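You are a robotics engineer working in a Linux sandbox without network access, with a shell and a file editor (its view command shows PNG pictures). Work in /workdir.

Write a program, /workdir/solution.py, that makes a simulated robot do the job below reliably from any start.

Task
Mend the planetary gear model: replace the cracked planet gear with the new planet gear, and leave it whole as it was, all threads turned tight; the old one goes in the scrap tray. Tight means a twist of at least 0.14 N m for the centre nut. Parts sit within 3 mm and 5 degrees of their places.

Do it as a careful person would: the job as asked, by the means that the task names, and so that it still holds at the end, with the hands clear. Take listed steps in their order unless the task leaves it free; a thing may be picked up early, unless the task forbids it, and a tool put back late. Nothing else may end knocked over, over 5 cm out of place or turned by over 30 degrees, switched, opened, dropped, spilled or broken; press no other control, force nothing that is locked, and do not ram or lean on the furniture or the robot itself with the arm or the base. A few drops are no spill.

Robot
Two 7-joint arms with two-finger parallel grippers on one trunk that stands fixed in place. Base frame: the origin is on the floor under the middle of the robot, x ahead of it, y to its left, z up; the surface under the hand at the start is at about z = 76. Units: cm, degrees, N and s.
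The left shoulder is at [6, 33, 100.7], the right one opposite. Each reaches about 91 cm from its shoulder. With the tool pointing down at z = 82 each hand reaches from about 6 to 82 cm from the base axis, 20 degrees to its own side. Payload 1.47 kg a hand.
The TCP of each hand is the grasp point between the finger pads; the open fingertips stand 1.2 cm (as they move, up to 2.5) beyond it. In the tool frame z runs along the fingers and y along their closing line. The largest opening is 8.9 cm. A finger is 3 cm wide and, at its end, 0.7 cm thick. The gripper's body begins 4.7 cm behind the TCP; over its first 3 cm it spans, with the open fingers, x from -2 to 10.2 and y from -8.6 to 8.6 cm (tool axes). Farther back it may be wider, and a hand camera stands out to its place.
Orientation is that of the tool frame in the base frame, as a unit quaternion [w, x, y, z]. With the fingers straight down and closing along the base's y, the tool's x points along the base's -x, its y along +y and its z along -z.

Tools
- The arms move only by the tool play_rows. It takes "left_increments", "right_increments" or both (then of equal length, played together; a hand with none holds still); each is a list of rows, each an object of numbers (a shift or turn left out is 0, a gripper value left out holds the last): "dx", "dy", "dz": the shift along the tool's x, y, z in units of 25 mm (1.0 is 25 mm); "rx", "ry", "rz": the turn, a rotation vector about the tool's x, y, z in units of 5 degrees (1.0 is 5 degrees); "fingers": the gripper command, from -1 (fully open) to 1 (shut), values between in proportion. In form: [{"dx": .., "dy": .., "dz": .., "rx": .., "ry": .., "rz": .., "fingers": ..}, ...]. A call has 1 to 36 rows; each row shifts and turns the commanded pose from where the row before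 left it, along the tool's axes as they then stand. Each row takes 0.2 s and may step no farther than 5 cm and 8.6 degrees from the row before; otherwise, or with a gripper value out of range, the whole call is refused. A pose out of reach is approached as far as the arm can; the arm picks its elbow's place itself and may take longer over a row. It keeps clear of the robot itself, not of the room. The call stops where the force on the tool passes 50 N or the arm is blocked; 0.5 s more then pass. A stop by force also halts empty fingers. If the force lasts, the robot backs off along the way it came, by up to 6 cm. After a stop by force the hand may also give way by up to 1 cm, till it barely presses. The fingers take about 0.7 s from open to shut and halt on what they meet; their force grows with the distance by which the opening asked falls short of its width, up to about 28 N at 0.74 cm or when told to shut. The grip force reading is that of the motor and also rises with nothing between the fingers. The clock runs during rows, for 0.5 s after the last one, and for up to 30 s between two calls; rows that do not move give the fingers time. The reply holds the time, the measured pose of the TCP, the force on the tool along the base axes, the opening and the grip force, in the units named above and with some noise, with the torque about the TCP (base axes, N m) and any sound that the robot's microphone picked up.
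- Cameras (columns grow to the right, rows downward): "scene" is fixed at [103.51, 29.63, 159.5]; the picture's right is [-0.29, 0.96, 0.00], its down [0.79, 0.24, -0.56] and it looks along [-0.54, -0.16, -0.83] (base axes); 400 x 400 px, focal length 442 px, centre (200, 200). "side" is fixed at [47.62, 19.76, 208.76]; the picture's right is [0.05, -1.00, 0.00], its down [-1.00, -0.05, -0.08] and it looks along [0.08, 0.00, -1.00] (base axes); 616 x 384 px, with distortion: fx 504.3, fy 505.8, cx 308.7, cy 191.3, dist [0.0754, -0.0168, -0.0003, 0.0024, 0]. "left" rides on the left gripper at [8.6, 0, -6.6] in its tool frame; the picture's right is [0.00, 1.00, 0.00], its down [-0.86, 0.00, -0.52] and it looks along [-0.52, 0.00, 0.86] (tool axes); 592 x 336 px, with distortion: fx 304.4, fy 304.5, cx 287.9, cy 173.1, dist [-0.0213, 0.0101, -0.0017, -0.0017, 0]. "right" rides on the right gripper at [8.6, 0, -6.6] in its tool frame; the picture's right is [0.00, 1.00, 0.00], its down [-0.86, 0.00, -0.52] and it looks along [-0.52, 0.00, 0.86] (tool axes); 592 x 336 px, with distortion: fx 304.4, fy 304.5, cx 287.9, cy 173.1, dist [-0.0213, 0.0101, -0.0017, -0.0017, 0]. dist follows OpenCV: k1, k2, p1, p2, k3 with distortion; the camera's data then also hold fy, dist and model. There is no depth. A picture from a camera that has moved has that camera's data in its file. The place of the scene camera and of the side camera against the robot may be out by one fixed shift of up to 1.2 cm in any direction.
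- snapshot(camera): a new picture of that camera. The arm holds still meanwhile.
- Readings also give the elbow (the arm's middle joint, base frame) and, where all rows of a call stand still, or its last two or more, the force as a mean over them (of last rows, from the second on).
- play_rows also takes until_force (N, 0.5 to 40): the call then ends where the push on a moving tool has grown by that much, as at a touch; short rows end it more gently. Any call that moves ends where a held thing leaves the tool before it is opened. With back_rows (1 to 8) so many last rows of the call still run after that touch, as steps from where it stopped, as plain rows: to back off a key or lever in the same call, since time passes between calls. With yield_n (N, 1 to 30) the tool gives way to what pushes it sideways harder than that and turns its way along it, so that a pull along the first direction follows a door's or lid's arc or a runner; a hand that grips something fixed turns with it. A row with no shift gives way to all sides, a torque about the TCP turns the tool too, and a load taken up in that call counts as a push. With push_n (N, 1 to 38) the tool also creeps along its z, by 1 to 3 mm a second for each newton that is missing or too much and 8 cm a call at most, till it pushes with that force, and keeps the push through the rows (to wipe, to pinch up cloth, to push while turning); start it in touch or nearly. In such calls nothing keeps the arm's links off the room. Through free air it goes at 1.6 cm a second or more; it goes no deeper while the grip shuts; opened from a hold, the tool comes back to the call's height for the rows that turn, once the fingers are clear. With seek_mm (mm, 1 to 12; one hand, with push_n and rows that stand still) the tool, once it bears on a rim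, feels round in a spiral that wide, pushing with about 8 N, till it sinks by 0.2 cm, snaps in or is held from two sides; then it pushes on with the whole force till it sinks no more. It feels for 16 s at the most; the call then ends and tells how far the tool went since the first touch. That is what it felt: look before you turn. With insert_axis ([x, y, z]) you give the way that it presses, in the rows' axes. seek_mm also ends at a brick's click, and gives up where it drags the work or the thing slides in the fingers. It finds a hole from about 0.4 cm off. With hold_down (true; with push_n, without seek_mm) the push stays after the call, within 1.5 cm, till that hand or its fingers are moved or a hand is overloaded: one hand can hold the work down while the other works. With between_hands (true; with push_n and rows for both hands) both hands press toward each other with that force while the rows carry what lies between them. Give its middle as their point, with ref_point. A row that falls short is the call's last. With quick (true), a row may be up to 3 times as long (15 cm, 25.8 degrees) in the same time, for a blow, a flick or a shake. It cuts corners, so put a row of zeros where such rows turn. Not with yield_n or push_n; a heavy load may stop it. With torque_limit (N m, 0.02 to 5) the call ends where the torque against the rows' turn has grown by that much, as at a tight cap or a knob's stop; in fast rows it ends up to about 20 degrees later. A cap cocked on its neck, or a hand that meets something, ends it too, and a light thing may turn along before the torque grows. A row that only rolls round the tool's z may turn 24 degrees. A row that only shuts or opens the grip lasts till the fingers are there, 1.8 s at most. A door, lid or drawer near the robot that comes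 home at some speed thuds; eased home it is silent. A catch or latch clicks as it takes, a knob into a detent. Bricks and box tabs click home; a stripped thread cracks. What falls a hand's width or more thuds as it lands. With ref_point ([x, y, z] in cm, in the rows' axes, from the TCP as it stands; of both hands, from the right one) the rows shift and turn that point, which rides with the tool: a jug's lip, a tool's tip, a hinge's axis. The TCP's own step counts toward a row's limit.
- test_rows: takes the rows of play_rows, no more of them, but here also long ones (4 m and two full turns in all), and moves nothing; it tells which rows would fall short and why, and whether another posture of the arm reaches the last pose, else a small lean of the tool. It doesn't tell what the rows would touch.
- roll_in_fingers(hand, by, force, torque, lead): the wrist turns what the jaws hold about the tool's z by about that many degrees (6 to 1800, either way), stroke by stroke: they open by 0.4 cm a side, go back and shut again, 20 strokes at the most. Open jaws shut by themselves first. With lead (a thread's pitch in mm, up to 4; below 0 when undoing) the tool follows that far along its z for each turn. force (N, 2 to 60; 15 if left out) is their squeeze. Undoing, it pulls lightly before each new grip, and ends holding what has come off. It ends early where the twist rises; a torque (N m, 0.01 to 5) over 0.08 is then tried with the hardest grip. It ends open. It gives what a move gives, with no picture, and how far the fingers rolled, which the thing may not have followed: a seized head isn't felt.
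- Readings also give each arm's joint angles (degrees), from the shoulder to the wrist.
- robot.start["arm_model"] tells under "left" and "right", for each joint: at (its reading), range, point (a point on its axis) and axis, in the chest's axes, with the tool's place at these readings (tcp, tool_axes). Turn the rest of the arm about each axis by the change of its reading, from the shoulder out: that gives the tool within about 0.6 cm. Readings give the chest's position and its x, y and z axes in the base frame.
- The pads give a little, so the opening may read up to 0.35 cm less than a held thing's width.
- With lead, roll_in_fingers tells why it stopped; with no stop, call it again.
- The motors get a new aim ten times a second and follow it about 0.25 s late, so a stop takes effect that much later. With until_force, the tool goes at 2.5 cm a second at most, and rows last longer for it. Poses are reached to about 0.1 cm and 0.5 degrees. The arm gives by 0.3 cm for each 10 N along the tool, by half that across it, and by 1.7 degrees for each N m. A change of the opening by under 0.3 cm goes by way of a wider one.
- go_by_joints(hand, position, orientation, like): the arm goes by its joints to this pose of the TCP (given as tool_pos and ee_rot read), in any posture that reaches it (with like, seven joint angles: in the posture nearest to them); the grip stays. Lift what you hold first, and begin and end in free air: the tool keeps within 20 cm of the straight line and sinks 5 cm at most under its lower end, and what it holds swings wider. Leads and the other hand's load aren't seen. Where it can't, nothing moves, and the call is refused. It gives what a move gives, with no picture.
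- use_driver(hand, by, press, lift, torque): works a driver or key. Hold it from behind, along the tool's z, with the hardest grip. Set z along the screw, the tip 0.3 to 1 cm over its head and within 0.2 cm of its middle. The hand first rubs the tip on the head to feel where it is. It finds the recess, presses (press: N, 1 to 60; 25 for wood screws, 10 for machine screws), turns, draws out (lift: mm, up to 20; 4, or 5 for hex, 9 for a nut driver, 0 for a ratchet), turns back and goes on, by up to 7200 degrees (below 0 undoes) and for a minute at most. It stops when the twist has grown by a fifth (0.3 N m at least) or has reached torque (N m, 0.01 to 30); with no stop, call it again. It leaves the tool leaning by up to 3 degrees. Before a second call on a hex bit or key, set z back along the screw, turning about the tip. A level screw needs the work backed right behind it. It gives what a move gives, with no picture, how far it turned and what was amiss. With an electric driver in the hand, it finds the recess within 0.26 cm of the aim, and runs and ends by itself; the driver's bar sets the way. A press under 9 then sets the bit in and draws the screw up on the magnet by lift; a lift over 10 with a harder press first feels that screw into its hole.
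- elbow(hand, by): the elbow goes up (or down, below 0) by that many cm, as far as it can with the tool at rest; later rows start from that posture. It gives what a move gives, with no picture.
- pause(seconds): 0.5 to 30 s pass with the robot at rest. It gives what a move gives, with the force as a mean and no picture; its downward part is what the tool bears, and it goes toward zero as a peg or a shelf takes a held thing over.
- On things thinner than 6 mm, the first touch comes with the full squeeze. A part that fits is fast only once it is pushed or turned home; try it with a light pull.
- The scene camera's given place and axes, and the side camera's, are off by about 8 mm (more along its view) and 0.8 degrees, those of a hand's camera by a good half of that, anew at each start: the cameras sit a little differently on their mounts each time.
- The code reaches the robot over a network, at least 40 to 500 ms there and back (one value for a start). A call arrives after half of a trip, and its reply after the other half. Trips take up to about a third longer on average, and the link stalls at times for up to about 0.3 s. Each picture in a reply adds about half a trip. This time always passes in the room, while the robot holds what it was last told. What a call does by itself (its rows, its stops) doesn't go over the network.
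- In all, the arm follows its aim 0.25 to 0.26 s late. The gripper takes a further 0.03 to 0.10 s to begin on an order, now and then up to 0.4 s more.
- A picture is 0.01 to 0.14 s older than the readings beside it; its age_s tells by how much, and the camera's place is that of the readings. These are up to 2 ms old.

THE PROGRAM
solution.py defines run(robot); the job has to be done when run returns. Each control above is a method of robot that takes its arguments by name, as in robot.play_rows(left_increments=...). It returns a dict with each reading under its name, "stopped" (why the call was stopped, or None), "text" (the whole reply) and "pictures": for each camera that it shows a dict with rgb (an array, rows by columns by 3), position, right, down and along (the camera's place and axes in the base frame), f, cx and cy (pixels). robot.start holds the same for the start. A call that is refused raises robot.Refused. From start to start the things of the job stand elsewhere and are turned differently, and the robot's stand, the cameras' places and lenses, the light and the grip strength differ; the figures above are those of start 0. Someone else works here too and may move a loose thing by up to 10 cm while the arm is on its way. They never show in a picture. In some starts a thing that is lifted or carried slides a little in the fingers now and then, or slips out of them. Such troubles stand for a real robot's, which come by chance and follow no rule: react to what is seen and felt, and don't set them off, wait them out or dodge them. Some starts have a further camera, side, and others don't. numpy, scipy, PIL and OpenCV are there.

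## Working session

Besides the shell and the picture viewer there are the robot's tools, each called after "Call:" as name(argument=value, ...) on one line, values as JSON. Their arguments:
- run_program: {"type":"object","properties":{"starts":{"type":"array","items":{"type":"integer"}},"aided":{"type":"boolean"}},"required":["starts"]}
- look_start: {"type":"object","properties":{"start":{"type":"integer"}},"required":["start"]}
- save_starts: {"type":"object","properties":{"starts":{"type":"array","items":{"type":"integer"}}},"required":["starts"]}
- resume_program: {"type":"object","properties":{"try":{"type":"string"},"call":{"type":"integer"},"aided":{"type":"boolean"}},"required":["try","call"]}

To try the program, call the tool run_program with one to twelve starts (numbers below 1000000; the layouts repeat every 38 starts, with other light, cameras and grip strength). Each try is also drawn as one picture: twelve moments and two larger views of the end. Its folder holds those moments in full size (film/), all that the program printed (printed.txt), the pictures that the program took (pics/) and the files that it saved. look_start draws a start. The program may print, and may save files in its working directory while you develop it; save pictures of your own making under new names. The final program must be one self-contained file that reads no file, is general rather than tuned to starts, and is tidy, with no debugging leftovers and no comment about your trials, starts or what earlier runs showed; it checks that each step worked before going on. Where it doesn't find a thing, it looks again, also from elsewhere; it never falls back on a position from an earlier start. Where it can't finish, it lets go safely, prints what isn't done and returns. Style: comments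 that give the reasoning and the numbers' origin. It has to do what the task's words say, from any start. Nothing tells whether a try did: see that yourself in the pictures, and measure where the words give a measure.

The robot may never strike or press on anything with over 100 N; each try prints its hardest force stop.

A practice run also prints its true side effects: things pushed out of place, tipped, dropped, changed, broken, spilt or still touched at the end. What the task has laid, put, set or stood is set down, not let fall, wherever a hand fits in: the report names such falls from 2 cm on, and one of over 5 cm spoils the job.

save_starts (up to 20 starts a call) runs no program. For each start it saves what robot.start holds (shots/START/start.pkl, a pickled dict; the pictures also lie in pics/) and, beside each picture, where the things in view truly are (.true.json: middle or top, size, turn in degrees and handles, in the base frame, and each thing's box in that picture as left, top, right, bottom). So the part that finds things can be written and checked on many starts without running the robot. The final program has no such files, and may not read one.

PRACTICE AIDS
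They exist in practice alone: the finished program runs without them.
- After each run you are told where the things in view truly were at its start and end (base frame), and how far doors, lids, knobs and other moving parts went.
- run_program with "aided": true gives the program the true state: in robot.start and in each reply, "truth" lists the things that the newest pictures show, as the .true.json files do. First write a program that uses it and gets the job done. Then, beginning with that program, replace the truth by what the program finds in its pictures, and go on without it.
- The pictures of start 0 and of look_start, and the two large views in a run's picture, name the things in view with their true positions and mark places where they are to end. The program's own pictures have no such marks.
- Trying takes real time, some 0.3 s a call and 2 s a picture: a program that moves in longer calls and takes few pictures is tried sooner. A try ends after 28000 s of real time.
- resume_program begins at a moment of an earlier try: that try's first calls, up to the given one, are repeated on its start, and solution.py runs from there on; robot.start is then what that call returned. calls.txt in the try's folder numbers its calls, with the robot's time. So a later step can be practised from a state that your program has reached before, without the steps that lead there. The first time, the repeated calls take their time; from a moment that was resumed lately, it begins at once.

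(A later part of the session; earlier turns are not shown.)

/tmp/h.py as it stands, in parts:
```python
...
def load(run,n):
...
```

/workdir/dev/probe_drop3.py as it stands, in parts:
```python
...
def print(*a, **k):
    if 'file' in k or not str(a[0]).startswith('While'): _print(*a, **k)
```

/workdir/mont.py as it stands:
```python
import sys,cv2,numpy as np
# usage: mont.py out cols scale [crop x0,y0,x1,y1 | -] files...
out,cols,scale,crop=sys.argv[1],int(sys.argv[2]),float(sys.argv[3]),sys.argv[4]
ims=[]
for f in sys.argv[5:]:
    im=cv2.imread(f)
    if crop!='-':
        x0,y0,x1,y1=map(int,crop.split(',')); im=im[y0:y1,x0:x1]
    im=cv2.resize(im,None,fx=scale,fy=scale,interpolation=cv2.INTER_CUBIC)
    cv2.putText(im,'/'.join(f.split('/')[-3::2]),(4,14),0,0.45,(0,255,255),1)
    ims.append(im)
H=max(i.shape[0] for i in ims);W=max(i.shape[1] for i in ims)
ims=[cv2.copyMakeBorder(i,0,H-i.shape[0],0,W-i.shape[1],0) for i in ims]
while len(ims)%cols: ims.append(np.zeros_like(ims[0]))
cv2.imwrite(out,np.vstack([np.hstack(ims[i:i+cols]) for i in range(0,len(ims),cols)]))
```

Call:
run_program(starts=[400,401,402,403,404,405,406,407,408,409,410,411], aided=false)

```text
start 400: the program ran to its end; ended at 1037 s after 648 calls; force stops 0; side effects: none; picture: runs/045_start400/film.png
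truly, at the start (base frame, cm): planet carrier middle [66.8, 26.0, 80.3], turned -90.0 degrees; sun gear middle [66.8, 26.0, 81.3], turned -90.0 degrees; planet gear middle [72.3, 2.5, 77.2], turned -14.0 degrees; planet gear middle [69.7, 27.7, 80.0], turned -42.0 degrees; planet gear middle [63.9, 27.7, 80.1], turned 174.0 degrees; three-armed spider middle [66.8, 25.2, 81.7], turned -90.0 degrees; sun crank middle [68.8, 24.8, 84.2], turned -30.0 degrees; crank collar middle [66.8, 26.0, 84.3], turned -90.0 degrees; centre nut middle [66.8, 26.0, 85.6], turned -90.0 degrees; cracked planet gear middle [66.8, 22.6, 80.0], turned 102.0 degrees; scrap tray top [74.0, 48.0, 76.4], turned -66.0 degrees; dust cloth middle [56.2, -20.1, 76.1]; planetary gear board middle [66.0, 26.0, 81.0], turned -90.0 degrees
truly, at the end (base frame, cm): planet carrier middle [66.8, 26.0, 80.3], turned -90.0 degrees; sun gear middle [66.8, 26.0, 81.3], turned -91.0 degrees; planet gear middle [66.8, 22.6, 80.0], turned -90.0 degrees; planet gear middle [69.7, 27.6, 80.0], turned -42.0 degrees; planet gear middle [63.9, 27.7, 80.1], turned 174.0 degrees; three-armed spider middle [66.8, 25.1, 81.7], turned -90.0 degrees; sun crank middle [68.8, 24.8, 84.2], turned -31.0 degrees; crank collar middle [66.8, 26.0, 84.3], turned -99.0 degrees; centre nut middle [66.8, 26.0, 85.6], turned -88.0 degrees; cracked planet gear middle [74.1, 47.9, 77.5], turned 102.0 degrees; scrap tray top [74.0, 48.0, 76.4], turned -66.0 degrees; scrap tray middle [74.0, 48.0, 77.5], turned -66.0 degrees; planetary gear board middle [66.0, 26.0, 81.0], turned -90.0 degrees; dust cloth middle [56.2, -20.1, 76.1]
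While putting the new planet gear on: the fingers missed the new planet gear; trying again.
The gear model is mended.

start 401: the program ran to its end; ended at 928 s after 603 calls; force stops 0; side effects: none; picture: runs/045_start401/film.png
truly, at the start (base frame, cm): planet carrier middle [61.8, 21.0, 80.3], turned -90.0 degrees; sun gear middle [61.8, 21.0, 81.3], turned -90.0 degrees; planet gear middle [52.9, 1.9, 77.2], turned 179.0 degrees; planet gear middle [64.7, 22.7, 80.0], turned -42.0 degrees; planet gear middle [58.9, 22.7, 80.1], turned 174.0 degrees; three-armed spider middle [61.8, 20.2, 81.7], turned -90.0 degrees; sun crank middle [63.8, 19.8, 84.2], turned -30.0 degrees; crank collar middle [61.8, 21.0, 84.3], turned -90.0 degrees; centre nut middle [61.8, 21.0, 85.6], turned -90.0 degrees; cracked planet gear middle [61.8, 17.6, 80.0], turned 102.0 degrees; scrap tray top [73.3, 42.4, 76.4], turned -73.0 degrees; planetary gear board middle [61.0, 21.0, 81.0], turned -90.0 degrees; dust cloth middle [51.2, -25.1, 76.1]
truly, at the end (base frame, cm): planet carrier middle [61.8, 21.0, 80.3], turned -90.0 degrees; sun gear middle [61.8, 21.0, 81.3], turned -89.0 degrees; planet gear middle [61.8, 17.6, 80.0], turned 101.0 degrees; planet gear middle [64.7, 22.7, 80.0], turned -43.0 degrees; planet gear middle [58.8, 22.7, 80.1], turned 173.0 degrees; three-armed spider middle [61.8, 20.1, 81.7], turned -90.0 degrees; sun crank middle [63.9, 19.8, 84.2], turned -29.0 degrees; crank collar middle [61.8, 21.0, 84.3], turned -90.0 degrees; centre nut middle [61.8, 21.0, 85.6], turned -89.0 degrees; cracked planet gear middle [73.5, 42.5, 77.5], turned 102.0 degrees; scrap tray top [73.3, 42.4, 76.4], turned -73.0 degrees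; scrap tray middle [73.3, 42.4, 77.5], turned -73.0 degrees; planetary gear board middle [61.0, 21.0, 81.0], turned -90.0 degrees; dust cloth middle [51.2, -25.1, 76.1]
The gear model is mended.

start 402: the program ran to its end; ended at 1300 s after 726 calls; force stops 0; side effects: none; picture: runs/045_start402/film.png
truly, at the start (base frame, cm): planet carrier middle [66.8, 16.0, 80.3], turned -90.0 degrees; sun gear middle [66.8, 16.0, 81.3], turned -90.0 degrees; planet gear middle [69.4, -2.5, 77.2], turned -175.0 degrees; planet gear middle [69.7, 17.7, 80.0], turned -42.0 degrees; planet gear middle [63.9, 17.7, 80.1], turned 174.0 degrees; three-armed spider middle [66.8, 15.1, 81.7], turned -90.0 degrees; sun crank middle [68.8, 14.8, 84.2], turned -30.0 degrees; crank collar middle [66.8, 16.0, 84.3], turned -90.0 degrees; centre nut middle [66.8, 16.0, 85.6], turned -90.0 degrees; cracked planet gear middle [66.8, 12.6, 80.0], turned 102.0 degrees; scrap tray top [64.3, 38.9, 76.4], turned -110.0 degrees; dust cloth middle [56.2, -30.2, 76.1]
truly, at the end (base frame, cm): planet carrier middle [66.7, 16.0, 80.3], turned -91.0 degrees; sun gear middle [66.8, 16.0, 81.3], turned -91.0 degrees; planet gear middle [66.7, 12.7, 80.0], turned 125.0 degrees; planet gear middle [69.7, 17.7, 80.0], turned -43.0 degrees; planet gear middle [63.8, 17.8, 80.1], turned 172.0 degrees; three-armed spider middle [66.7, 15.2, 81.7], turned -91.0 degrees; sun crank middle [68.8, 14.8, 84.2], turned -31.0 degrees; centre nut middle [66.8, 16.0, 85.6], turned -149.0 degrees; cracked planet gear middle [64.4, 38.8, 77.5], turned 102.0 degrees; scrap tray top [64.3, 38.9, 76.4], turned -110.0 degrees; scrap tray middle [64.3, 38.9, 77.5], turned -110.0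 degrees; planetary gear board middle [66.0, 16.1, 81.0], turned -91.0 degrees; dust cloth middle [56.2, -30.2, 76.1]
While taking the sun crank off: the sun crank binds on its shaft; trying again.
While taking the sun crank off: the hand was stopped on its way with the sun crank; trying again.
While putting the spider on: the spider has slid in the fingers; trying again.
The gear model is mended.

start 403: the program ran to its end; ended at 1152 s after 715 calls; force stops 0; side effects: none; picture: runs/045_start403/film.png
truly, at the start (base frame, cm): planet carrier middle [61.8, 21.0, 80.3], turned -90.0 degrees; sun gear middle [61.8, 21.0, 81.3], turned -90.0 degrees; planet gear middle [69.9, -3.8, 77.2], turned -133.0 degrees; planet gear middle [64.7, 22.7, 80.0], turned -42.0 degrees; planet gear middle [58.9, 22.7, 80.1], turned 174.0 degrees; three-armed spider middle [61.8, 20.1, 81.7], turned -90.0 degrees; sun crank middle [63.8, 19.8, 84.2], turned -30.0 degrees; crank collar middle [61.8, 21.0, 84.3], turned -90.0 degrees; centre nut middle [61.8, 21.0, 85.6], turned -90.0 degrees; cracked planet gear middle [61.8, 17.6, 80.0], turned 102.0 degrees; scrap tray top [62.1, 44.0, 76.4], turned -101.0 degrees; planetary gear board middle [61.0, 21.0, 81.0], turned -90.0 degrees
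truly, at the end (base frame, cm): planet carrier middle [61.8, 20.9, 80.3], turned -90.0 degrees; sun gear middle [61.8, 21.0, 81.3], turned -90.0 degrees; planet gear middle [61.8, 17.6, 80.0], turned 149.0 degrees; planet gear middle [64.8, 22.6, 80.0], turned -43.0 degrees; planet gear middle [58.9, 22.6, 80.1], turned 173.0 degrees; three-armed spider middle [61.8, 20.1, 81.7], turned -90.0 degrees; sun crank middle [63.9, 19.8, 84.2], turned -30.0 degrees; crank collar middle [61.8, 21.0, 84.3], turned -94.0 degrees; centre nut middle [61.8, 21.0, 85.6], turned -84.0 degrees; cracked planet gear middle [62.3, 43.9, 77.5], turned 104.0 degrees; scrap tray top [62.1, 44.0, 76.4], turned -101.0 degrees; scrap tray middle [62.1, 44.0, 77.5], turned -101.0 degrees; planetary gear board middle [61.0, 21.0, 81.0], turned -90.0 degrees; dust cloth middle [51.2, -25.2, 76.1]
truly, parts that move: cam crank turns from 0 (shut) to 360 (open) degrees: -0 at the start, -0 to -0 on the way, -0 at the end; cam follower slides from -40 (shut) to 12 (open) mm: -0.6 at the start, -0.6 to -0.6 on the way, -0.6 at the end
While putting the new planet gear on: the new planet gear needs another grip; trying again.
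While putting the sun crank on: the part has left the fingers; trying again.
While putting the crank collar on: the part has left the fingers; trying again.
The gear model is mended.

start 404: the program ran to its end; ended at 994 s after 623 calls; force stops 0; side effects: none; picture: runs/045_start404/film.png
truly, at the start (base frame, cm): planet carrier middle [61.8, 16.0, 80.3], turned -90.0 degrees; sun gear middle [61.8, 16.0, 81.3], turned -90.0 degrees; planet gear middle [54.2, -7.8, 77.2], turned 23.0 degrees; planet gear middle [64.7, 17.7, 80.0], turned -42.0 degrees; planet gear middle [58.9, 17.7, 80.1], turned 174.0 degrees; three-armed spider middle [61.8, 15.2, 81.7], turned -90.0 degrees; sun crank middle [63.8, 14.8, 84.2], turned -30.0 degrees; crank collar middle [61.8, 16.0, 84.3], turned -90.0 degrees; centre nut middle [61.8, 16.0, 85.6], turned -90.0 degrees; cracked planet gear middle [61.8, 12.6, 80.0], turned 102.0 degrees; scrap tray top [69.7, 39.4, 76.4], turned -98.0 degrees; scrap tray middle [69.7, 39.4, 77.5], turned -98.0 degrees; planetary gear board middle [61.0, 16.0, 81.0], turned -90.0 degrees; dust cloth middle [51.2, -30.1, 76.1]
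truly, at the end (base frame, cm): planet carrier middle [61.8, 16.0, 80.3], turned -91.0 degrees; sun gear middle [61.8, 16.0, 81.3], turned -91.0 degrees; planet gear middle [61.8, 12.6, 80.0], turned -42.0 degrees; planet gear middle [64.7, 17.6, 80.0], turned -42.0 degrees; planet gear middle [58.9, 17.7, 80.1], turned 174.0 degrees; three-armed spider middle [61.8, 15.1, 81.7], turned -90.0 degrees; sun crank middle [63.8, 14.8, 84.2], turned -31.0 degrees; crank collar middle [61.8, 16.0, 84.3], turned -75.0 degrees; centre nut middle [61.8, 16.0, 85.6], turned -146.0 degrees; cracked planet gear middle [70.0, 39.2, 77.5], turned 100.0 degrees; scrap tray top [69.7, 39.4, 76.4], turned -98.0 degrees; scrap tray middle [69.7, 39.4, 77.5], turned -98.0 degrees; planetary gear board middle [61.0, 16.0, 81.0], turned -90.0 degrees; dust cloth middle [51.2, -30.1, 76.1]
truly, parts that move: cam crank turns from 0 (shut) to 360 (open) degrees: -0 at the start, -0 to -0 on the way, -0 at the end; cam follower slides from -40 (shut) to 12 (open) mm: -0.6 at the start, -0.6 to -0.6 on the way, -0.6 at the end
The gear model is mended.

start 405: the program ran to its end; ended at 987 s after 616 calls; force stops 0; side effects: none; picture: runs/045_start405/film.png
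truly, at the start (base frame, cm): planet carrier middle [46.8, 16.0, 80.3], turned -90.0 degrees; sun gear middle [46.8, 16.0, 81.3], turned -90.0 degrees; planet gear middle [52.1, -7.9, 77.2], turned -138.0 degrees; planet gear middle [49.7, 17.7, 80.0], turned -42.0 degrees; planet gear middle [43.9, 17.7, 80.1], turned 174.0 degrees; three-armed spider middle [46.8, 15.2, 81.7], turned -90.0 degrees; sun crank middle [48.8, 14.8, 84.2], turned -30.0 degrees; crank collar middle [46.8, 16.0, 84.3], turned -90.0 degrees; centre nut middle [46.8, 16.0, 85.6], turned -90.0 degrees; cracked planet gear middle [46.8, 12.6, 80.0], turned 102.0 degrees; scrap tray top [38.9, 39.2, 76.4], turned -62.0 degrees; scrap tray middle [38.9, 39.2, 77.5], turned -62.0 degrees; planetary gear board middle [46.0, 16.0, 81.0], turned -90.0 degrees
truly, at the end (base frame, cm): planet carrier middle [46.8, 16.0, 80.3], turned -90.0 degrees; sun gear middle [46.8, 16.0, 81.3], turned -90.0 degrees; planet gear middle [46.8, 12.6, 80.0], turned 174.0 degrees; planet gear middle [49.7, 17.7, 80.0], turned -42.0 degrees; planet gear middle [43.9, 17.7, 80.1], turned 174.0 degrees; three-armed spider middle [46.8, 15.1, 81.7], turned -90.0 degrees; sun crank middle [48.9, 14.8, 84.2], turned -30.0 degrees; crank collar middle [46.8, 16.0, 84.3], turned -92.0 degrees; centre nut middle [46.8, 16.0, 85.6], turned -153.0 degrees; cracked planet gear middle [39.2, 39.3, 77.5], turned 103.0 degrees; scrap tray top [38.9, 39.2, 76.4], turned -62.0 degrees; scrap tray middle [38.9, 39.2, 77.5], turned -62.0 degrees; planetary gear board middle [46.0, 16.0, 81.0], turned -90.0 degrees; dust cloth middle [36.2, -30.1, 76.1]
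truly, parts that move: cam crank turns from 0 (shut) to 360 (open) degrees: -0 at the start, -0 to -0 on the way, -0 at the end
The gear model is mended.

start 406: the program ran to its end; ended at 1214 s after 692 calls; force stops 0; side effects: none; picture: runs/045_start406/film.png
truly, at the start (base frame, cm): planet carrier middle [46.8, 16.0, 80.3], turned -90.0 degrees; sun gear middle [46.8, 16.0, 81.3], turned -90.0 degrees; planet gear middle [50.4, -1.0, 77.2], turned -134.0 degrees; planet gear middle [49.7, 17.7, 80.0], turned -42.0 degrees; planet gear middle [43.9, 17.7, 80.1], turned 174.0 degrees; three-armed spider middle [46.8, 15.1, 81.7], turned -90.0 degrees; sun crank middle [48.8, 14.8, 84.2], turned -30.0 degrees; crank collar middle [46.8, 16.0, 84.3], turned -90.0 degrees; centre nut middle [46.8, 16.0, 85.6], turned -90.0 degrees; cracked planet gear middle [46.8, 12.6, 80.0], turned 102.0 degrees; scrap tray top [41.2, 37.4, 76.4], turned -61.0 degrees; scrap tray middle [41.2, 37.4, 77.5], turned -61.0 degrees; planetary gear board middle [46.0, 16.0, 81.0], turned -90.0 degrees; dust cloth middle [36.2, -30.1, 76.1]
truly, at the end (base frame, cm): planet carrier middle [46.8, 15.9, 80.3], turned -91.0 degrees; sun gear middle [46.8, 15.9, 81.3], turned -92.0 degrees; planet gear middle [46.8, 12.6, 80.0], turned 174.0 degrees; planet gear middle [49.8, 17.6, 80.0], turned -42.0 degrees; planet gear middle [43.9, 17.7, 80.1], turned 174.0 degrees; three-armed spider middle [46.8, 15.1, 81.7], turned -91.0 degrees; sun crank middle [48.9, 14.7, 84.2], turned -32.0 degrees; centre nut middle [46.8, 15.9, 85.6], turned 30.0 degrees; cracked planet gear middle [41.2, 37.5, 77.5], turned 103.0 degrees; scrap tray top [41.2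, 37.4, 76.4], turned -61.0 degrees; scrap tray middle [41.2, 37.4, 77.5], turned -61.0 degrees; planetary gear board middle [46.0, 16.0, 81.0], turned -90.0 degrees; dust cloth middle [36.2, -30.1, 76.1]
While screwing the nut on: the fingers missed the centre nut; trying again.
While screwing the nut on: the centre nut has slid in the fingers; trying again.
The gear model is mended.

start 407: the program ran to its end; ended at 1214 s after 751 calls; force stops 0; side effects: none; picture: runs/045_start407/film.png
truly, at the start (base frame, cm): planet carrier middle [56.8, 16.0, 80.3], turned -90.0 degrees; sun gear middle [56.8, 16.0, 81.3], turned -90.0 degrees; planet gear middle [65.3, 1.2, 77.2], turned 140.0 degrees; planet gear middle [59.7, 17.7, 80.0], turned -42.0 degrees; planet gear middle [53.9, 17.7, 80.1], turned 174.0 degrees; three-armed spider middle [56.8, 15.1, 81.7], turned -90.0 degrees; sun crank middle [58.8, 14.8, 84.2], turned -30.0 degrees; crank collar middle [56.8, 16.0, 84.3], turned -90.0 degrees; centre nut middle [56.8, 16.0, 85.6], turned -90.0 degrees; cracked planet gear middle [56.8, 12.6, 80.0], turned 102.0 degrees; scrap tray top [73.5, 27.8, 76.4], turned -100.0 degrees; dust cloth middle [46.2, -30.2, 76.1]; planetary gear board middle [56.0, 16.0, 81.0], turned -90.0 degrees
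truly, at the end (base frame, cm): planet carrier middle [54.7, 18.7, 80.3], turned -94.0 degrees; planet gear middle [54.5, 15.4, 80.0], turned 75.0 degrees; planet gear middle [57.7, 20.2, 80.0], turned -45.0 degrees; planet gear middle [51.8, 20.6, 80.1], turned 171.0 degrees; three-armed spider middle [54.6, 17.9, 81.7], turned -94.0 degrees; sun crank middle [56.6, 17.4, 84.2], turned -34.0 degrees; centre nut middle [54.7, 18.7, 85.6], turned 148.0 degrees; cracked planet gear middle [73.5, 27.9, 77.5], turned 96.0 degrees; scrap tray top [73.5, 27.8, 76.4], turned -100.0 degrees; scrap tray middle [73.5, 27.8, 77.5], turned -100.0 degrees; planetary gear board middle [53.9, 18.7, 81.0], turned -93.0 degrees; dust cloth middle [46.2, -30.2, 76.1]; cam model middle [93.8, -2.0, 91.0], turned -90.0 degrees
truly, parts that move: cam crank turns from 0 (shut) to 360 (open) degrees: -0 at the start, -0 to -0 on the way, -0 at the end
While taking the centre nut off: the centre nut is caught; trying again.
While taking the centre nut off: the model has been moved; trying again.
While scrapping the cracked gear: the scrap tray is not where it was; trying again.
While screwing the nut on: the fingers missed the centre nut; trying again.
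The gear model is mended.

start 408: the program ran to its end; ended at 1052 s after 642 calls; force stops 0; side effects: none; picture: runs/045_start408/film.png
truly, at the start (base frame, cm): planet carrier middle [71.8, 21.0, 80.3], turned -90.0 degrees; sun gear middle [71.8, 21.0, 81.3], turned -90.0 degrees; planet gear middle [64.2, 1.4, 77.2], turned 73.0 degrees; planet gear middle [74.7, 22.7, 80.0], turned -42.0 degrees; planet gear middle [68.9, 22.7, 80.1], turned 174.0 degrees; three-armed spider middle [71.8, 20.1, 81.7], turned -90.0 degrees; sun crank middle [73.8, 19.8, 84.2], turned -30.0 degrees; crank collar middle [71.8, 21.0, 84.3], turned -90.0 degrees; centre nut middle [71.8, 21.0, 85.6], turned -90.0 degrees; cracked planet gear middle [71.8, 17.6, 80.0], turned 102.0 degrees; scrap tray top [73.0, 40.3, 76.4], turned -103.0 degrees; dust cloth middle [61.2, -25.2, 76.1]
truly, at the end (base frame, cm): planet carrier middle [71.8, 21.0, 80.3], turned -90.0 degrees; sun gear middle [71.8, 21.0, 81.3], turned -89.0 degrees; planet gear middle [71.8, 17.6, 80.0], turned -19.0 degrees; planet gear middle [74.7, 22.7, 80.0], turned -43.0 degrees; planet gear middle [68.9, 22.7, 80.1], turned 174.0 degrees; three-armed spider middle [71.8, 20.2, 81.7], turned -90.0 degrees; sun crank middle [73.9, 19.9, 84.2], turned -29.0 degrees; centre nut middle [71.8, 21.0, 85.6], turned -91.0 degrees; cracked planet gear middle [73.1, 40.4, 77.5], turned 104.0 degrees; scrap tray top [73.0, 40.3, 76.4], turned -103.0 degrees; scrap tray middle [73.0, 40.3, 77.5], turned -103.0 degrees; planetary gear board middle [71.0, 21.0, 81.0], turned -90.0 degrees; dust cloth middle [61.2, -25.2, 76.1]
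The gear model is mended.

start 409: the program ran to its end; ended at 1202 s after 667 calls; force stops 0; side effects: none; picture: runs/045_start409/film.png
truly, at the start (base frame, cm): planet carrier middle [56.8, 16.0, 80.3], turned -90.0 degrees; sun gear middle [56.8, 16.0, 81.3], turned -90.0 degrees; planet gear middle [52.1, -2.7, 77.2], turned -109.0 degrees; planet gear middle [59.7, 17.7, 80.0], turned -42.0 degrees; planet gear middle [53.9, 17.7, 80.1], turned 174.0 degrees; three-armed spider middle [56.8, 15.1, 81.7], turned -90.0 degrees; sun crank middle [58.8, 14.8, 84.2], turned -30.0 degrees; crank collar middle [56.8, 16.0, 84.3], turned -90.0 degrees; centre nut middle [56.8, 16.0, 85.6], turned -90.0 degrees; cracked planet gear middle [56.8, 12.6, 80.0], turned 102.0 degrees; scrap tray top [52.8, 38.5, 76.4], turned -77.0 degrees; scrap tray middle [52.8, 38.5, 77.5], turned -77.0 degrees; dust cloth middle [46.2, -30.2, 76.1]; planetary gear board middle [56.0, 16.0, 81.0], turned -90.0 degrees
truly, at the end (base frame, cm): planet carrier middle [56.8, 16.0, 80.3], turned -90.0 degrees; sun gear middle [56.8, 16.0, 81.3], turned -90.0 degrees; planet gear middle [56.8, 12.6, 80.0], turned -162.0 degrees; planet gear middle [59.7, 17.7, 80.0], turned -42.0 degrees; planet gear middle [53.8, 17.7, 80.1], turned 174.0 degrees; three-armed spider middle [56.8, 15.2, 81.7], turned -90.0 degrees; sun crank middle [58.8, 14.8, 84.2], turned -30.0 degrees; crank collar middle [56.8, 16.0, 84.3], turned -89.0 degrees; centre nut middle [56.8, 16.0, 85.6], turned -150.0 degrees; cracked planet gear middle [52.6, 38.6, 77.5], turned 103.0 degrees; scrap tray top [52.8, 38.5, 76.4], turned -77.0 degrees; scrap tray middle [52.8, 38.5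, 77.5], turned -77.0 degrees; planetary gear board middle [56.0, 16.0, 81.0], turned -90.0 degrees; dust cloth middle [46.2, -30.2, 76.1]
While putting the sun crank on: the fingers missed the sun crank; trying again.
The gear model is mended.

start 410: the program ran to its end; ended at 1153 s after 654 calls; force stops 0; side effects: none; picture: runs/045_start410/film.png
truly, at the start (base frame, cm): planet carrier middle [66.8, 21.0, 80.3], turned -90.0 degrees; sun gear middle [66.8, 21.0, 81.3], turned -90.0 degrees; planet gear middle [72.0, 1.3, 77.2], turned -149.0 degrees; planet gear middle [69.7, 22.7, 80.0], turned -42.0 degrees; planet gear middle [63.9, 22.7, 80.1], turned 174.0 degrees; three-armed spider middle [66.8, 20.1, 81.7], turned -90.0 degrees; sun crank middle [68.8, 19.8, 84.2], turned -30.0 degrees; crank collar middle [66.8, 21.0, 84.3], turned -90.0 degrees; centre nut middle [66.8, 21.0, 85.6], turned -90.0 degrees; cracked planet gear middle [66.8, 17.6, 80.0], turned 102.0 degrees; scrap tray top [78.7, 38.9, 76.4], turned -92.0 degrees; planetary gear board middle [66.0, 21.0, 81.0], turned -90.0 degrees; dust cloth middle [56.2, -25.2, 76.1]
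truly, at the end (base frame, cm): planet carrier middle [66.8, 21.0, 80.3], turned -91.0 degrees; sun gear middle [66.8, 21.0, 81.3], turned -91.0 degrees; planet gear middle [66.8, 17.6, 80.0], turned 126.0 degrees; planet gear middle [69.8, 22.6, 80.0], turned -43.0 degrees; planet gear middle [63.9, 22.7, 80.1], turned 174.0 degrees; three-armed spider middle [66.8, 20.1, 81.7], turned -91.0 degrees; sun crank middle [68.8, 19.7, 84.2], turned -31.0 degrees; crank collar middle [66.8, 21.0, 84.3], turned -89.0 degrees; centre nut middle [66.8, 21.0, 85.6], turned -150.0 degrees; cracked planet gear middle [76.9, 38.8, 77.5], turned -163.0 degrees; scrap tray top [78.7, 38.9, 76.4], turned -92.0 degrees; scrap tray middle [78.7, 38.9, 77.5], turned -92.0 degrees; planetary gear board middle [66.0, 21.0, 81.0], turned -91.0 degrees; dust cloth middle [56.2, -25.2, 76.1]
truly, parts that move: cam crank turns from 0 (shut) to 360 (open) degrees: -0 at the start, -0 to -0 on the way, -0 at the end; cam follower slides from -40 (shut) to 12 (open) mm: -0.6 at the start, -0.6 to -0.6 on the way, -0.6 at the end
While putting the new planet gear on: the new planet gear needs another grip; trying again.
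While putting the new planet gear on: the fingers missed the new planet gear; trying again.
The gear model is mended.

start 411: the program ran to its end; ended at 1100 s after 654 calls; force stops 0; side effects: none; picture: runs/045_start411/film.png
truly, at the start (base frame, cm): planet carrier middle [71.8, 21.0, 80.3], turned -90.0 degrees; sun gear middle [71.8, 21.0, 81.3], turned -90.0 degrees; planet gear middle [72.8, 3.9, 77.2], turned 0.0 degrees; planet gear middle [74.7, 22.7, 80.0], turned -42.0 degrees; planet gear middle [68.9, 22.7, 80.1], turned 174.0 degrees; three-armed spider middle [71.8, 20.1, 81.7], turned -90.0 degrees; sun crank middle [73.8, 19.8, 84.2], turned -30.0 degrees; centre nut middle [71.8, 21.0, 85.6], turned -90.0 degrees; cracked planet gear middle [71.8, 17.6, 80.0], turned 102.0 degrees; scrap tray top [73.4, 41.5, 76.4], turned -77.0 degrees; scrap tray middle [73.4, 41.5, 77.5], turned -77.0 degrees
truly, at the end (base frame, cm): planet carrier middle [71.9, 21.0, 80.3], turned -89.0 degrees; sun gear middle [71.9, 21.0, 81.3], turned -89.0 degrees; planet gear middle [71.9, 17.6, 80.0], turned -66.0 degrees; planet gear middle [74.8, 22.7, 80.0], turned -42.0 degrees; planet gear middle [68.9, 22.6, 80.1], turned 174.0 degrees; three-armed spider middle [71.8, 20.1, 81.7], turned -89.0 degrees; sun crank middle [73.9, 19.8, 84.2], turned -29.0 degrees; centre nut middle [71.9, 21.0, 85.6], turned 95.0 degrees; cracked planet gear middle [73.4, 41.6, 77.5], turned 104.0 degrees; scrap tray top [73.4, 41.5, 76.4], turned -77.0 degrees; scrap tray middle [73.4, 41.5, 77.5], turned -77.0 degrees; planetary gear board middle [71.1, 21.0, 81.0], turned -90.0 degrees; dust cloth middle [61.2, -25.2, 76.1]
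While screwing the nut on: the centre nut has slid in the fingers; trying again.
The gear model is mended.
```

```bash
cd /workdir; ls runs/045_start407 runs/045_start407/pics | head -40; cat cl.sh; cat /tmp/mont.py; head -c 1500 runs/045_start407/calls.txt
```

```text
runs/045_start407:
calls.txt
film
film.png
pics
printed.txt
solution.py

runs/045_start407/pics:
000_left.json
000_left.png
000_right.json
000_right.png
000_scene.json
000_scene.png
000_side.json
000_side.png
006_left.json
006_left.png
009_left.json
009_left.png
013_left.json
013_left.png
016_left.json
016_left.png
019_left.json
019_left.png
022_left.json
022_left.png
025_left.json
025_left.png
027_left.json
027_left.png
032_left.json
032_left.png
035_left.json
035_left.png
038_left.json
038_left.png
041_left.json
#!/bin/bash
# cl.sh run pattern [width]
sed 's/  */ /g; s/\[ /[/g; s/ \]/]/g' runs/$1/log.txt | grep -E "$2" | cut -c1-${3:-140}
import cv2,numpy as np,glob,sys
d='/workdir/runs/%s/pics/'%sys.argv[1]
fs=sorted(glob.glob(d+'*_left.png'),key=lambda f:int(f.split('/')[-1].split('_')[0]))
ims=[]
for n in map(int,sys.argv[2:]):
    im=cv2.imread(fs[n]); cv2.putText(im,str(n),(5,20),0,0.7,(0,0,255),2); ims.append(im)
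if len(ims)%2: ims.append(0*ims[0])
cv2.imwrite('/tmp/m2.png',np.vstack([np.hstack(ims[i:i+2]) for i in range(0,len(ims),2)]))
1 3.5 s go_by_joints
2 7.3 s go_by_joints
3 8.2 s play_rows
4 10.6 s play_rows
5 10.8 s snapshot
6 13.7 s play_rows
7 13.9 s snapshot
8 18.0 s play_rows
9 22.5 s play_rows
10 22.6 s snapshot
11 28.3 s play_rows
12 28.5 s snapshot
13 34.1 s play_rows
14 34.3 s snapshot
15 40.0 s play_rows
16 40.2 s snapshot
17 47.6 s play_rows
18 47.7 s snapshot
19 50.1 s play_rows
20 50.2 s snapshot
21 52.0 s play_rows
22 56.2 s play_rows
23 58.6 s play_rows
24 58.8 s snapshot
25 62.2 s play_rows
26 62.4 s snapshot
27 63.6 s play_rows
28 66.4 s play_rows
29 66.6 s snapshot
30 69.5 s play_rows
31 69.6 s snapshot
32 70.7 s play_rows
33 73.6 s play_rows
34 73.7 s snapshot
35 75.1 s play_rows
36 77.4 s play_rows
37 77.5 s snapshot
38 80.5 s play_rows
39 80.7 s snapshot
40 85.4 s play_rows
41 86.7 s play_rows
42 87.7 s play_rows
43 89.6 s play_rows
44 90.6 s play_rows
45 91.7 s play_rows
46 92.7 s play_rows
47 93.8 s play_rows
48 96.4 s play_rows
49 97.5 s play_rows
50 98.6 s play_rows
51 101.4 s play_rows
52 102.5 s play_rows
53 103.7 s play_rows
54 107.2 s play_rows
55 108.2 s play_rows
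56 109.3 s play_rows
57 110.3 s play_rows
58 111.4 s play_rows
59 112.4 s play_rows
60 113.5 s play_rows
61 114.5 s play_rows
62 115.6 s play_rows
63 116.6 s play_rows
64 120.2 s play_rows
65 121.2 s play_rows
66 122.3 s play_rows
67 125.7 s play_rows
68 126.8 s play_rows
69 127.9 s play_rows
70 128.9 s play_rows
71 130.0 s play_rows
72 131.0 s play_rows
73 132.1 s play_rows
74 133.1 s play_rows
```

View /workdir/runs/045_start407/film.png

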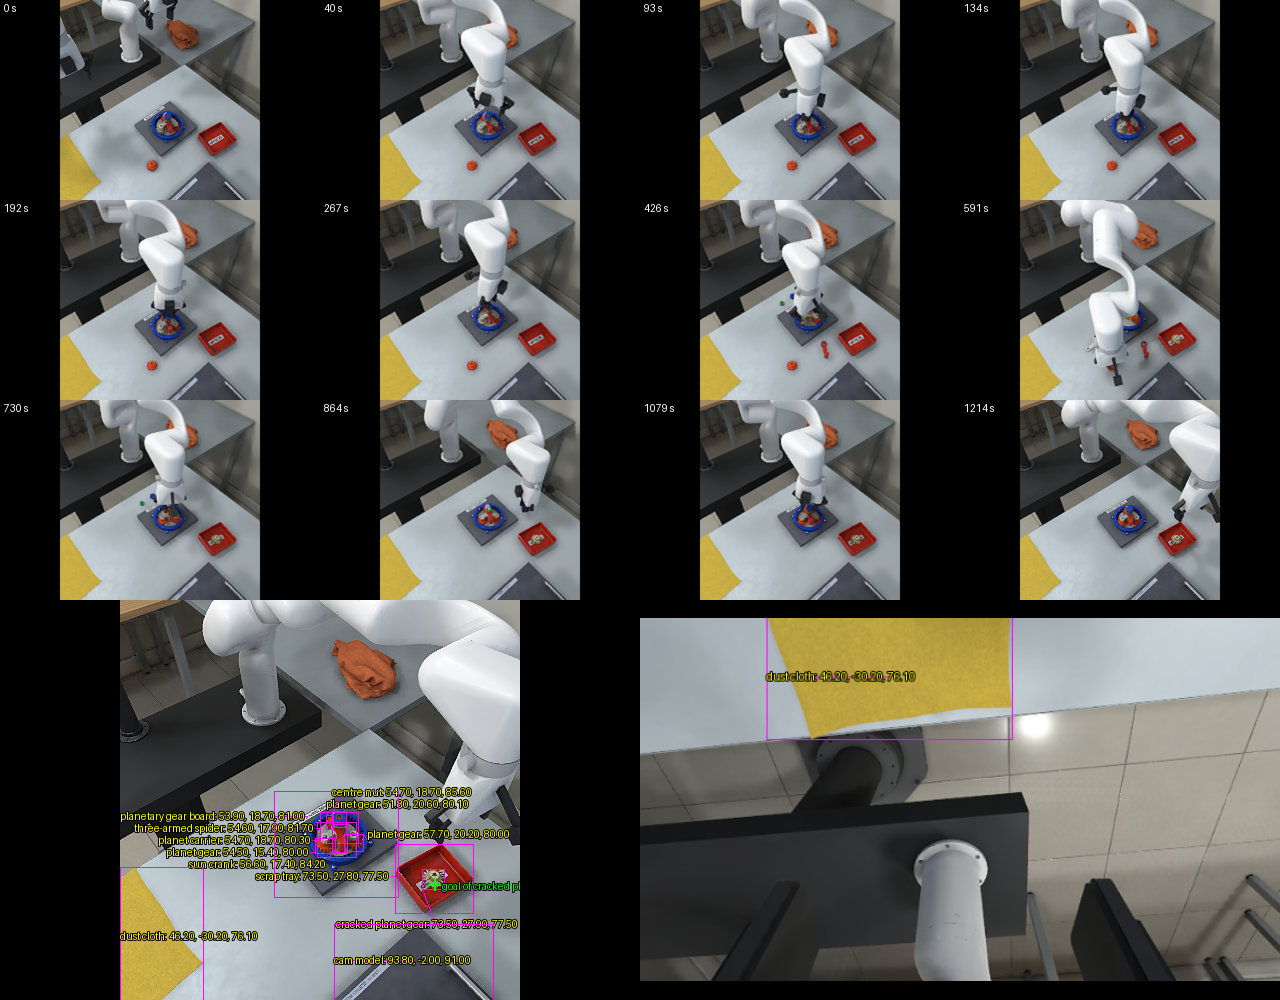

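```bash
cd /workdir && awk '$2>170 && $2<300' runs/045_start407/calls.txt | awk '{printf "%s:%s%s ", $1,$2, ($4=="snapshot"?"(S)":"")}'; echo; python - <<'E'
import glob,json
fs=sorted(glob.glob('/workdir/runs/045_start407/pics/*_left.json'))
for i,f in enumerate(fs[:26]):
    j=json.load(open(f)); print(i,f.split('/')[-1],[round(v,1) for v in j['position']],[round(v,2) for v in j['along']])
E
python /tmp/mont.py 045_start407 12 13 14 15 16 17
```

```text
99:171.6 100:172.6 101:173.7 102:174.6 103:175.7 104:179.2 105:180.3 106:181.4 107:182.4 108:183.5 109:184.6 110:185.7 111:186.8 112:187.8 113:188.8 114:192.4 115:193.5 116:194.6 117:195.5 118:196.5 119:200.0 120:201.0 121:202.1 122:203.3 123:204.3 124:205.4 125:206.5 126:207.6 127:208.6 128:209.7 129:213.1 130:214.2 131:215.8 132:216.7 133:216.8(S) 134:218.2 135:220.4 136:224.0 137:226.9 138:228.9 139:230.0 140:231.1 141:232.3 142:233.4 143:234.6 144:240.3 145:240.4(S) 146:243.4 147:243.6(S) 148:245.3 149:245.5(S) 150:247.6 151:248.4 152:249.7 153:251.8 154:253.6 155:254.5 156:256.5 157:256.7(S) 158:259.6 159:259.8(S) 160:264.9 161:266.1 162:267.2 163:269.1 164:270.1 165:271.1 166:272.2 167:273.2 168:274.3 169:275.4 170:276.4 171:277.5 172:280.1 173:281.2 174:282.3 175:285.4 176:286.4 177:288.2 178:289.2 179:289.4(S) 180:290.7 181:292.0 182:292.8 183:294.1 184:296.3 
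0 000_left.json [27.0, 29.6, 117.8] [0.52, 0.0, -0.86]
1 006_left.json [66.7, 13.7, 118.6] [-0.1, 0.03, -0.99]
2 009_left.json [65.1, 13.7, 97.4] [-0.49, 0.16, -0.86]
3 013_left.json [49.3, 12.5, 97.5] [0.46, 0.23, -0.86]
4 016_left.json [60.8, 8.7, 97.6] [-0.23, 0.46, -0.86]
5 019_left.json [64.7, 20.3, 97.6] [-0.46, -0.23, -0.86]
6 022_left.json [53.0, 24.1, 97.5] [0.24, -0.46, -0.85]
7 025_left.json [61.2, 8.0, 97.3] [-0.39, 0.44, -0.81]
8 027_left.json [65.1, 19.9, 97.2] [-0.58, -0.12, -0.81]
9 032_left.json [66.8, 13.6, 118.8] [-0.1, 0.03, -0.99]
10 035_left.json [81.7, 25.0, 97.8] [-0.48, 0.16, -0.86]
11 038_left.json [66.7, 13.7, 118.5] [-0.1, 0.04, -0.99]
12 041_left.json [73.6, -1.5, 97.5] [-0.49, 0.16, -0.86]
13 044_left.json [71.0, 16.9, 118.9] [-0.1, 0.03, -0.99]
14 048_left.json [52.9, 17.3, 118.5] [-0.09, 0.03, -1.0]
15 051_left.json [65.2, 13.2, 97.6] [-0.48, 0.16, -0.86]
16 161_left.json [50.1, 21.4, 94.8] [0.41, -0.32, -0.86]
17 175_left.json [51.8, 18.8, 118.5] [-0.11, 0.03, -0.99]
18 177_left.json [62.3, 16.6, 97.6] [-0.49, 0.16, -0.85]
19 179_left.json [65.2, 13.6, 97.7] [-0.49, 0.16, -0.85]
20 188_left.json [50.3, 20.3, 118.6] [-0.1, 0.02, -0.99]
21 190_left.json [62.4, 16.8, 97.7] [-0.5, 0.13, -0.86]
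22 212_left.json [47.1, 24.3, 94.9] [0.42, -0.31, -0.85]
23 225_left.json [33.5, 28.5, 97.6] [0.36, -0.38, -0.85]
24 228_left.json [50.4, 20.4, 118.7] [-0.11, 0.02, -0.99]
25 231_left.json [62.6, 16.7, 97.5] [-0.5, 0.14, -0.86]
```

View /tmp/m2.png

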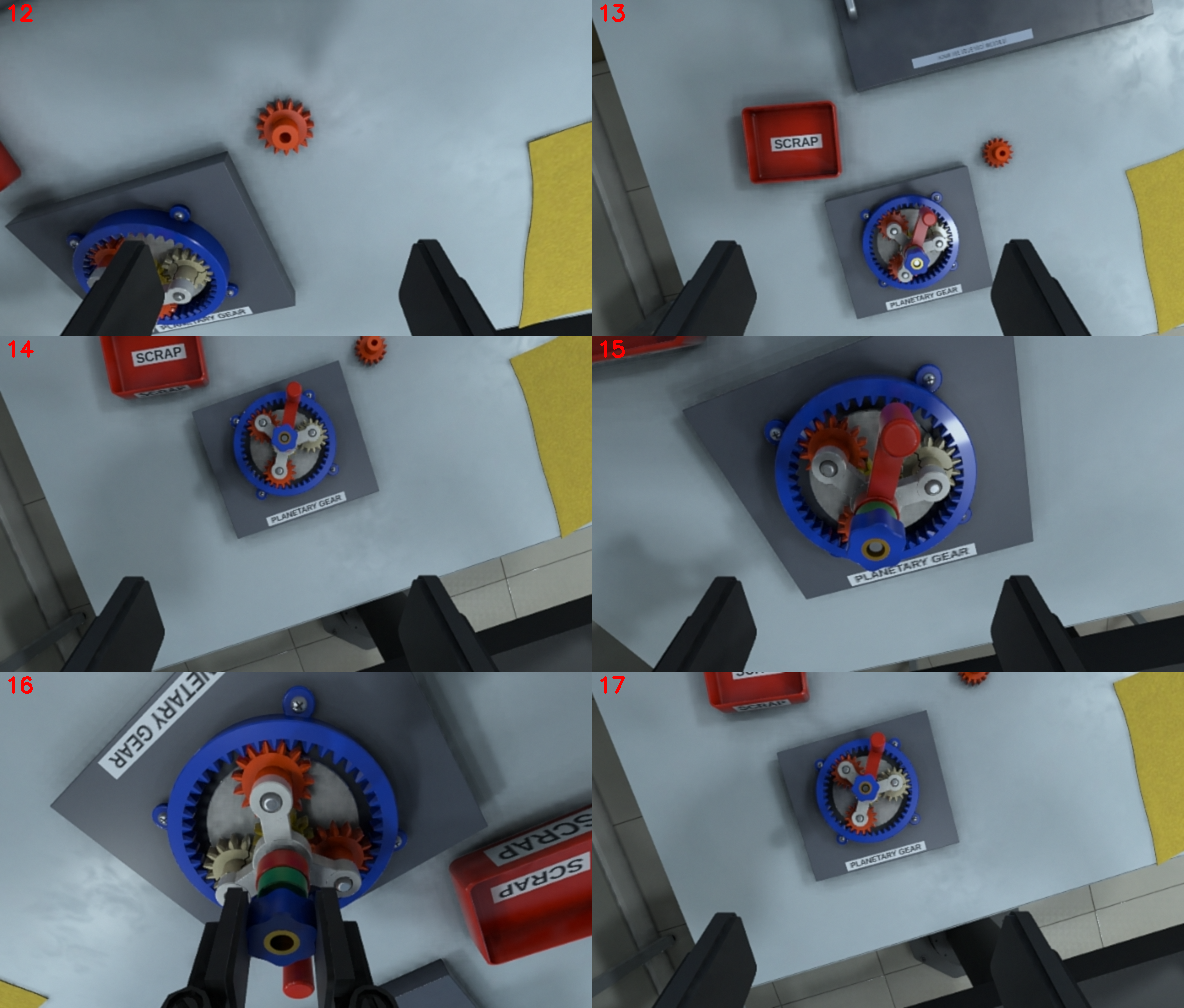

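```bash
cd /workdir && cat > solution.py <<'E'
def show(tag, r):
    print(tag, r["time_s"], r["left_tool_pos"], "F", r["left_force"], "M", r["left_moment"], "w", r["left_grip_width"], "stopped", r["stopped"])
def run(robot):
    show("start", robot.start)
    print(robot.start["text"][:400])
    show("still", robot.play_rows(left_increments=[{}] * 3))
    for i in range(5):
        show("down", robot.play_rows(left_increments=[{"dz": 0.04}, {}, {}, {}]))
    for i in range(8):
        show("up", robot.play_rows(left_increments=[{"dz": -0.06}, {}, {}, {}]))
E
```

```text
(no output)
```

Call:
resume_program(try="045_start407", call=131, aided=false)

```text
start 407: the program ran to its end; ended at 236 s after 14 calls; force stops 0; side effects: planet nut is still touched; picture: runs/046_start407/film.png
truly, at the start (base frame, cm): planet carrier middle [56.8, 16.0, 80.3], turned -90.0 degrees; sun gear middle [56.8, 16.0, 81.3], turned -90.0 degrees; planet gear middle [65.3, 1.2, 77.2], turned 140.0 degrees; planet gear middle [59.7, 17.7, 80.0], turned -42.0 degrees; planet gear middle [53.9, 17.7, 80.1], turned 174.0 degrees; three-armed spider middle [56.8, 15.1, 81.7], turned -90.0 degrees; sun crank middle [58.8, 14.8, 84.2], turned -30.0 degrees; crank collar middle [56.8, 16.0, 84.3], turned -90.0 degrees; centre nut middle [56.8, 16.0, 85.6], turned -90.0 degrees; cracked planet gear middle [56.8, 12.6, 80.0], turned 102.0 degrees; scrap tray top [73.5, 27.8, 76.4], turned -100.0 degrees; dust cloth middle [46.2, -30.2, 76.1]; planetary gear board middle [56.0, 16.0, 81.0], turned -90.0 degrees
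truly, at the end (base frame, cm): planet carrier middle [56.9, 15.9, 81.5], turned -90.0 degrees; sun gear middle [56.9, 15.8, 82.5], turned -90.0 degrees; planet gear middle [65.3, 1.2, 77.2], turned 140.0 degrees; planet gear middle [59.9, 17.5, 81.2], turned -42.0 degrees; planet gear middle [54.0, 17.6, 81.2], turned 174.0 degrees; three-armed spider middle [56.9, 15.0, 82.9], turned -90.0 degrees; sun crank middle [59.0, 14.7, 85.3], turned -30.0 degrees; crank collar middle [56.9, 15.9, 85.5], turned -91.0 degrees; centre nut middle [56.9, 15.8, 87.5], turned -159.0 degrees; cracked planet gear middle [56.9, 12.5, 81.2], turned 102.0 degrees; scrap tray top [73.5, 27.8, 76.4], turned -100.0 degrees; planetary gear board middle [56.1, 15.8, 82.2], turned -91.0 degrees; scrap tray middle [73.5, 27.8, 77.5], turned -100.0 degrees; dust cloth middle [46.2, -30.2, 76.1]; cam model middle [93.8, -2.0, 91.0], turned -90.0 degrees
truly, parts that move: cam crank turns from 0 (shut) to 360 (open) degrees: -0 at the start, -0 to -0 on the way, -0 at the end
start 215.8 [56.77, 16.03, 88.6] F [-0.2, -0.6, -6.9] M [0.05, -0.04, 0.03] w 2.59 stopped None
time_s: 215.8
left_tool_pos: [56.77, 16.03, 88.6]
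left_ee_rot: [0.001, 0.331, 0.944, 0.001]
left_force: [-0.2, -0.6, -6.9]
left_moment: [0.05, -0.04, 0.03]
left_grip_width: 2.59
left_grip_force: 27.9
left_joint angles: [39.3, 18.3, -22.8, 108.9, 8.5, 54.2, 153.9]
left_elbow: [17.98, 25.74, 127.07]
right_tool_pos: [36.0, -35.99, 110.69]
right_ee_rot: [0.0, 0.999, -0.05, -0.002]
right_force: [0.4, 0
still 217.1 [56.77, 16.04, 88.59] F [-0.7, 1.6, -7.0] M [0.03, -0.04, 0.02] w 2.59 stopped None
down 218.5 [56.72, 15.95, 88.6] F [0.3, 0.1, -7.6] M [0.02, 0.0, 0.0] w 2.59 stopped None
down 220.0 [56.71, 15.95, 88.47] F [0.9, -0.2, -7.4] M [-0.04, -0.01, -0.02] w 2.59 stopped None
down 221.4 [56.75, 15.97, 88.39] F [-0.5, 0.0, -6.4] M [0.0, -0.05, -0.05] w 2.59 stopped None
down 222.9 [56.76, 15.96, 88.28] F [0.0, -1.0, -5.9] M [0.01, 0.02, 0.05] w 2.59 stopped None
down 224.3 [56.75, 15.91, 88.26] F [2.6, 0.9, -3.8] M [0.04, 0.01, 0.0] w 2.59 stopped None
up 225.8 [56.77, 15.82, 88.22] F [-0.6, 0.8, -5.1] M [0.01, 0.06, -0.03] w 2.59 stopped None
up 227.2 [56.8, 15.87, 88.4] F [-0.3, -0.3, -7.1] M [0.01, -0.07, 0.02] w 2.59 stopped None
up 228.7 [56.75, 15.93, 88.57] F [0.0, 0.0, -6.8] M [-0.02, 0.01, 0.01] w 2.59 stopped None
up 230.1 [56.74, 15.93, 88.69] F [0.2, -0.4, -6.4] M [0.05, -0.02, -0.01] w 2.59 stopped None
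up 231.6 [56.82, 16.02, 88.87] F [0.1, -0.3, -7.6] M [0.03, -0.06, 0.01] w 2.59 stopped None
up 233.1 [56.87, 15.95, 88.91] F [-0.1, 0.5, -6.7] M [0.0, -0.02, -0.02] w 2.59 stopped None
up 234.5 [56.82, 15.91, 89.14] F [0.5, 0.1, -6.1] M [0.01, -0.04, -0.02] w 2.59 stopped None
up 235.9 [56.82, 15.88, 89.39] F [-0.7, 0.1, -6.6] M [0.03, -0.01, 0.0] w 2.59 stopped None
```

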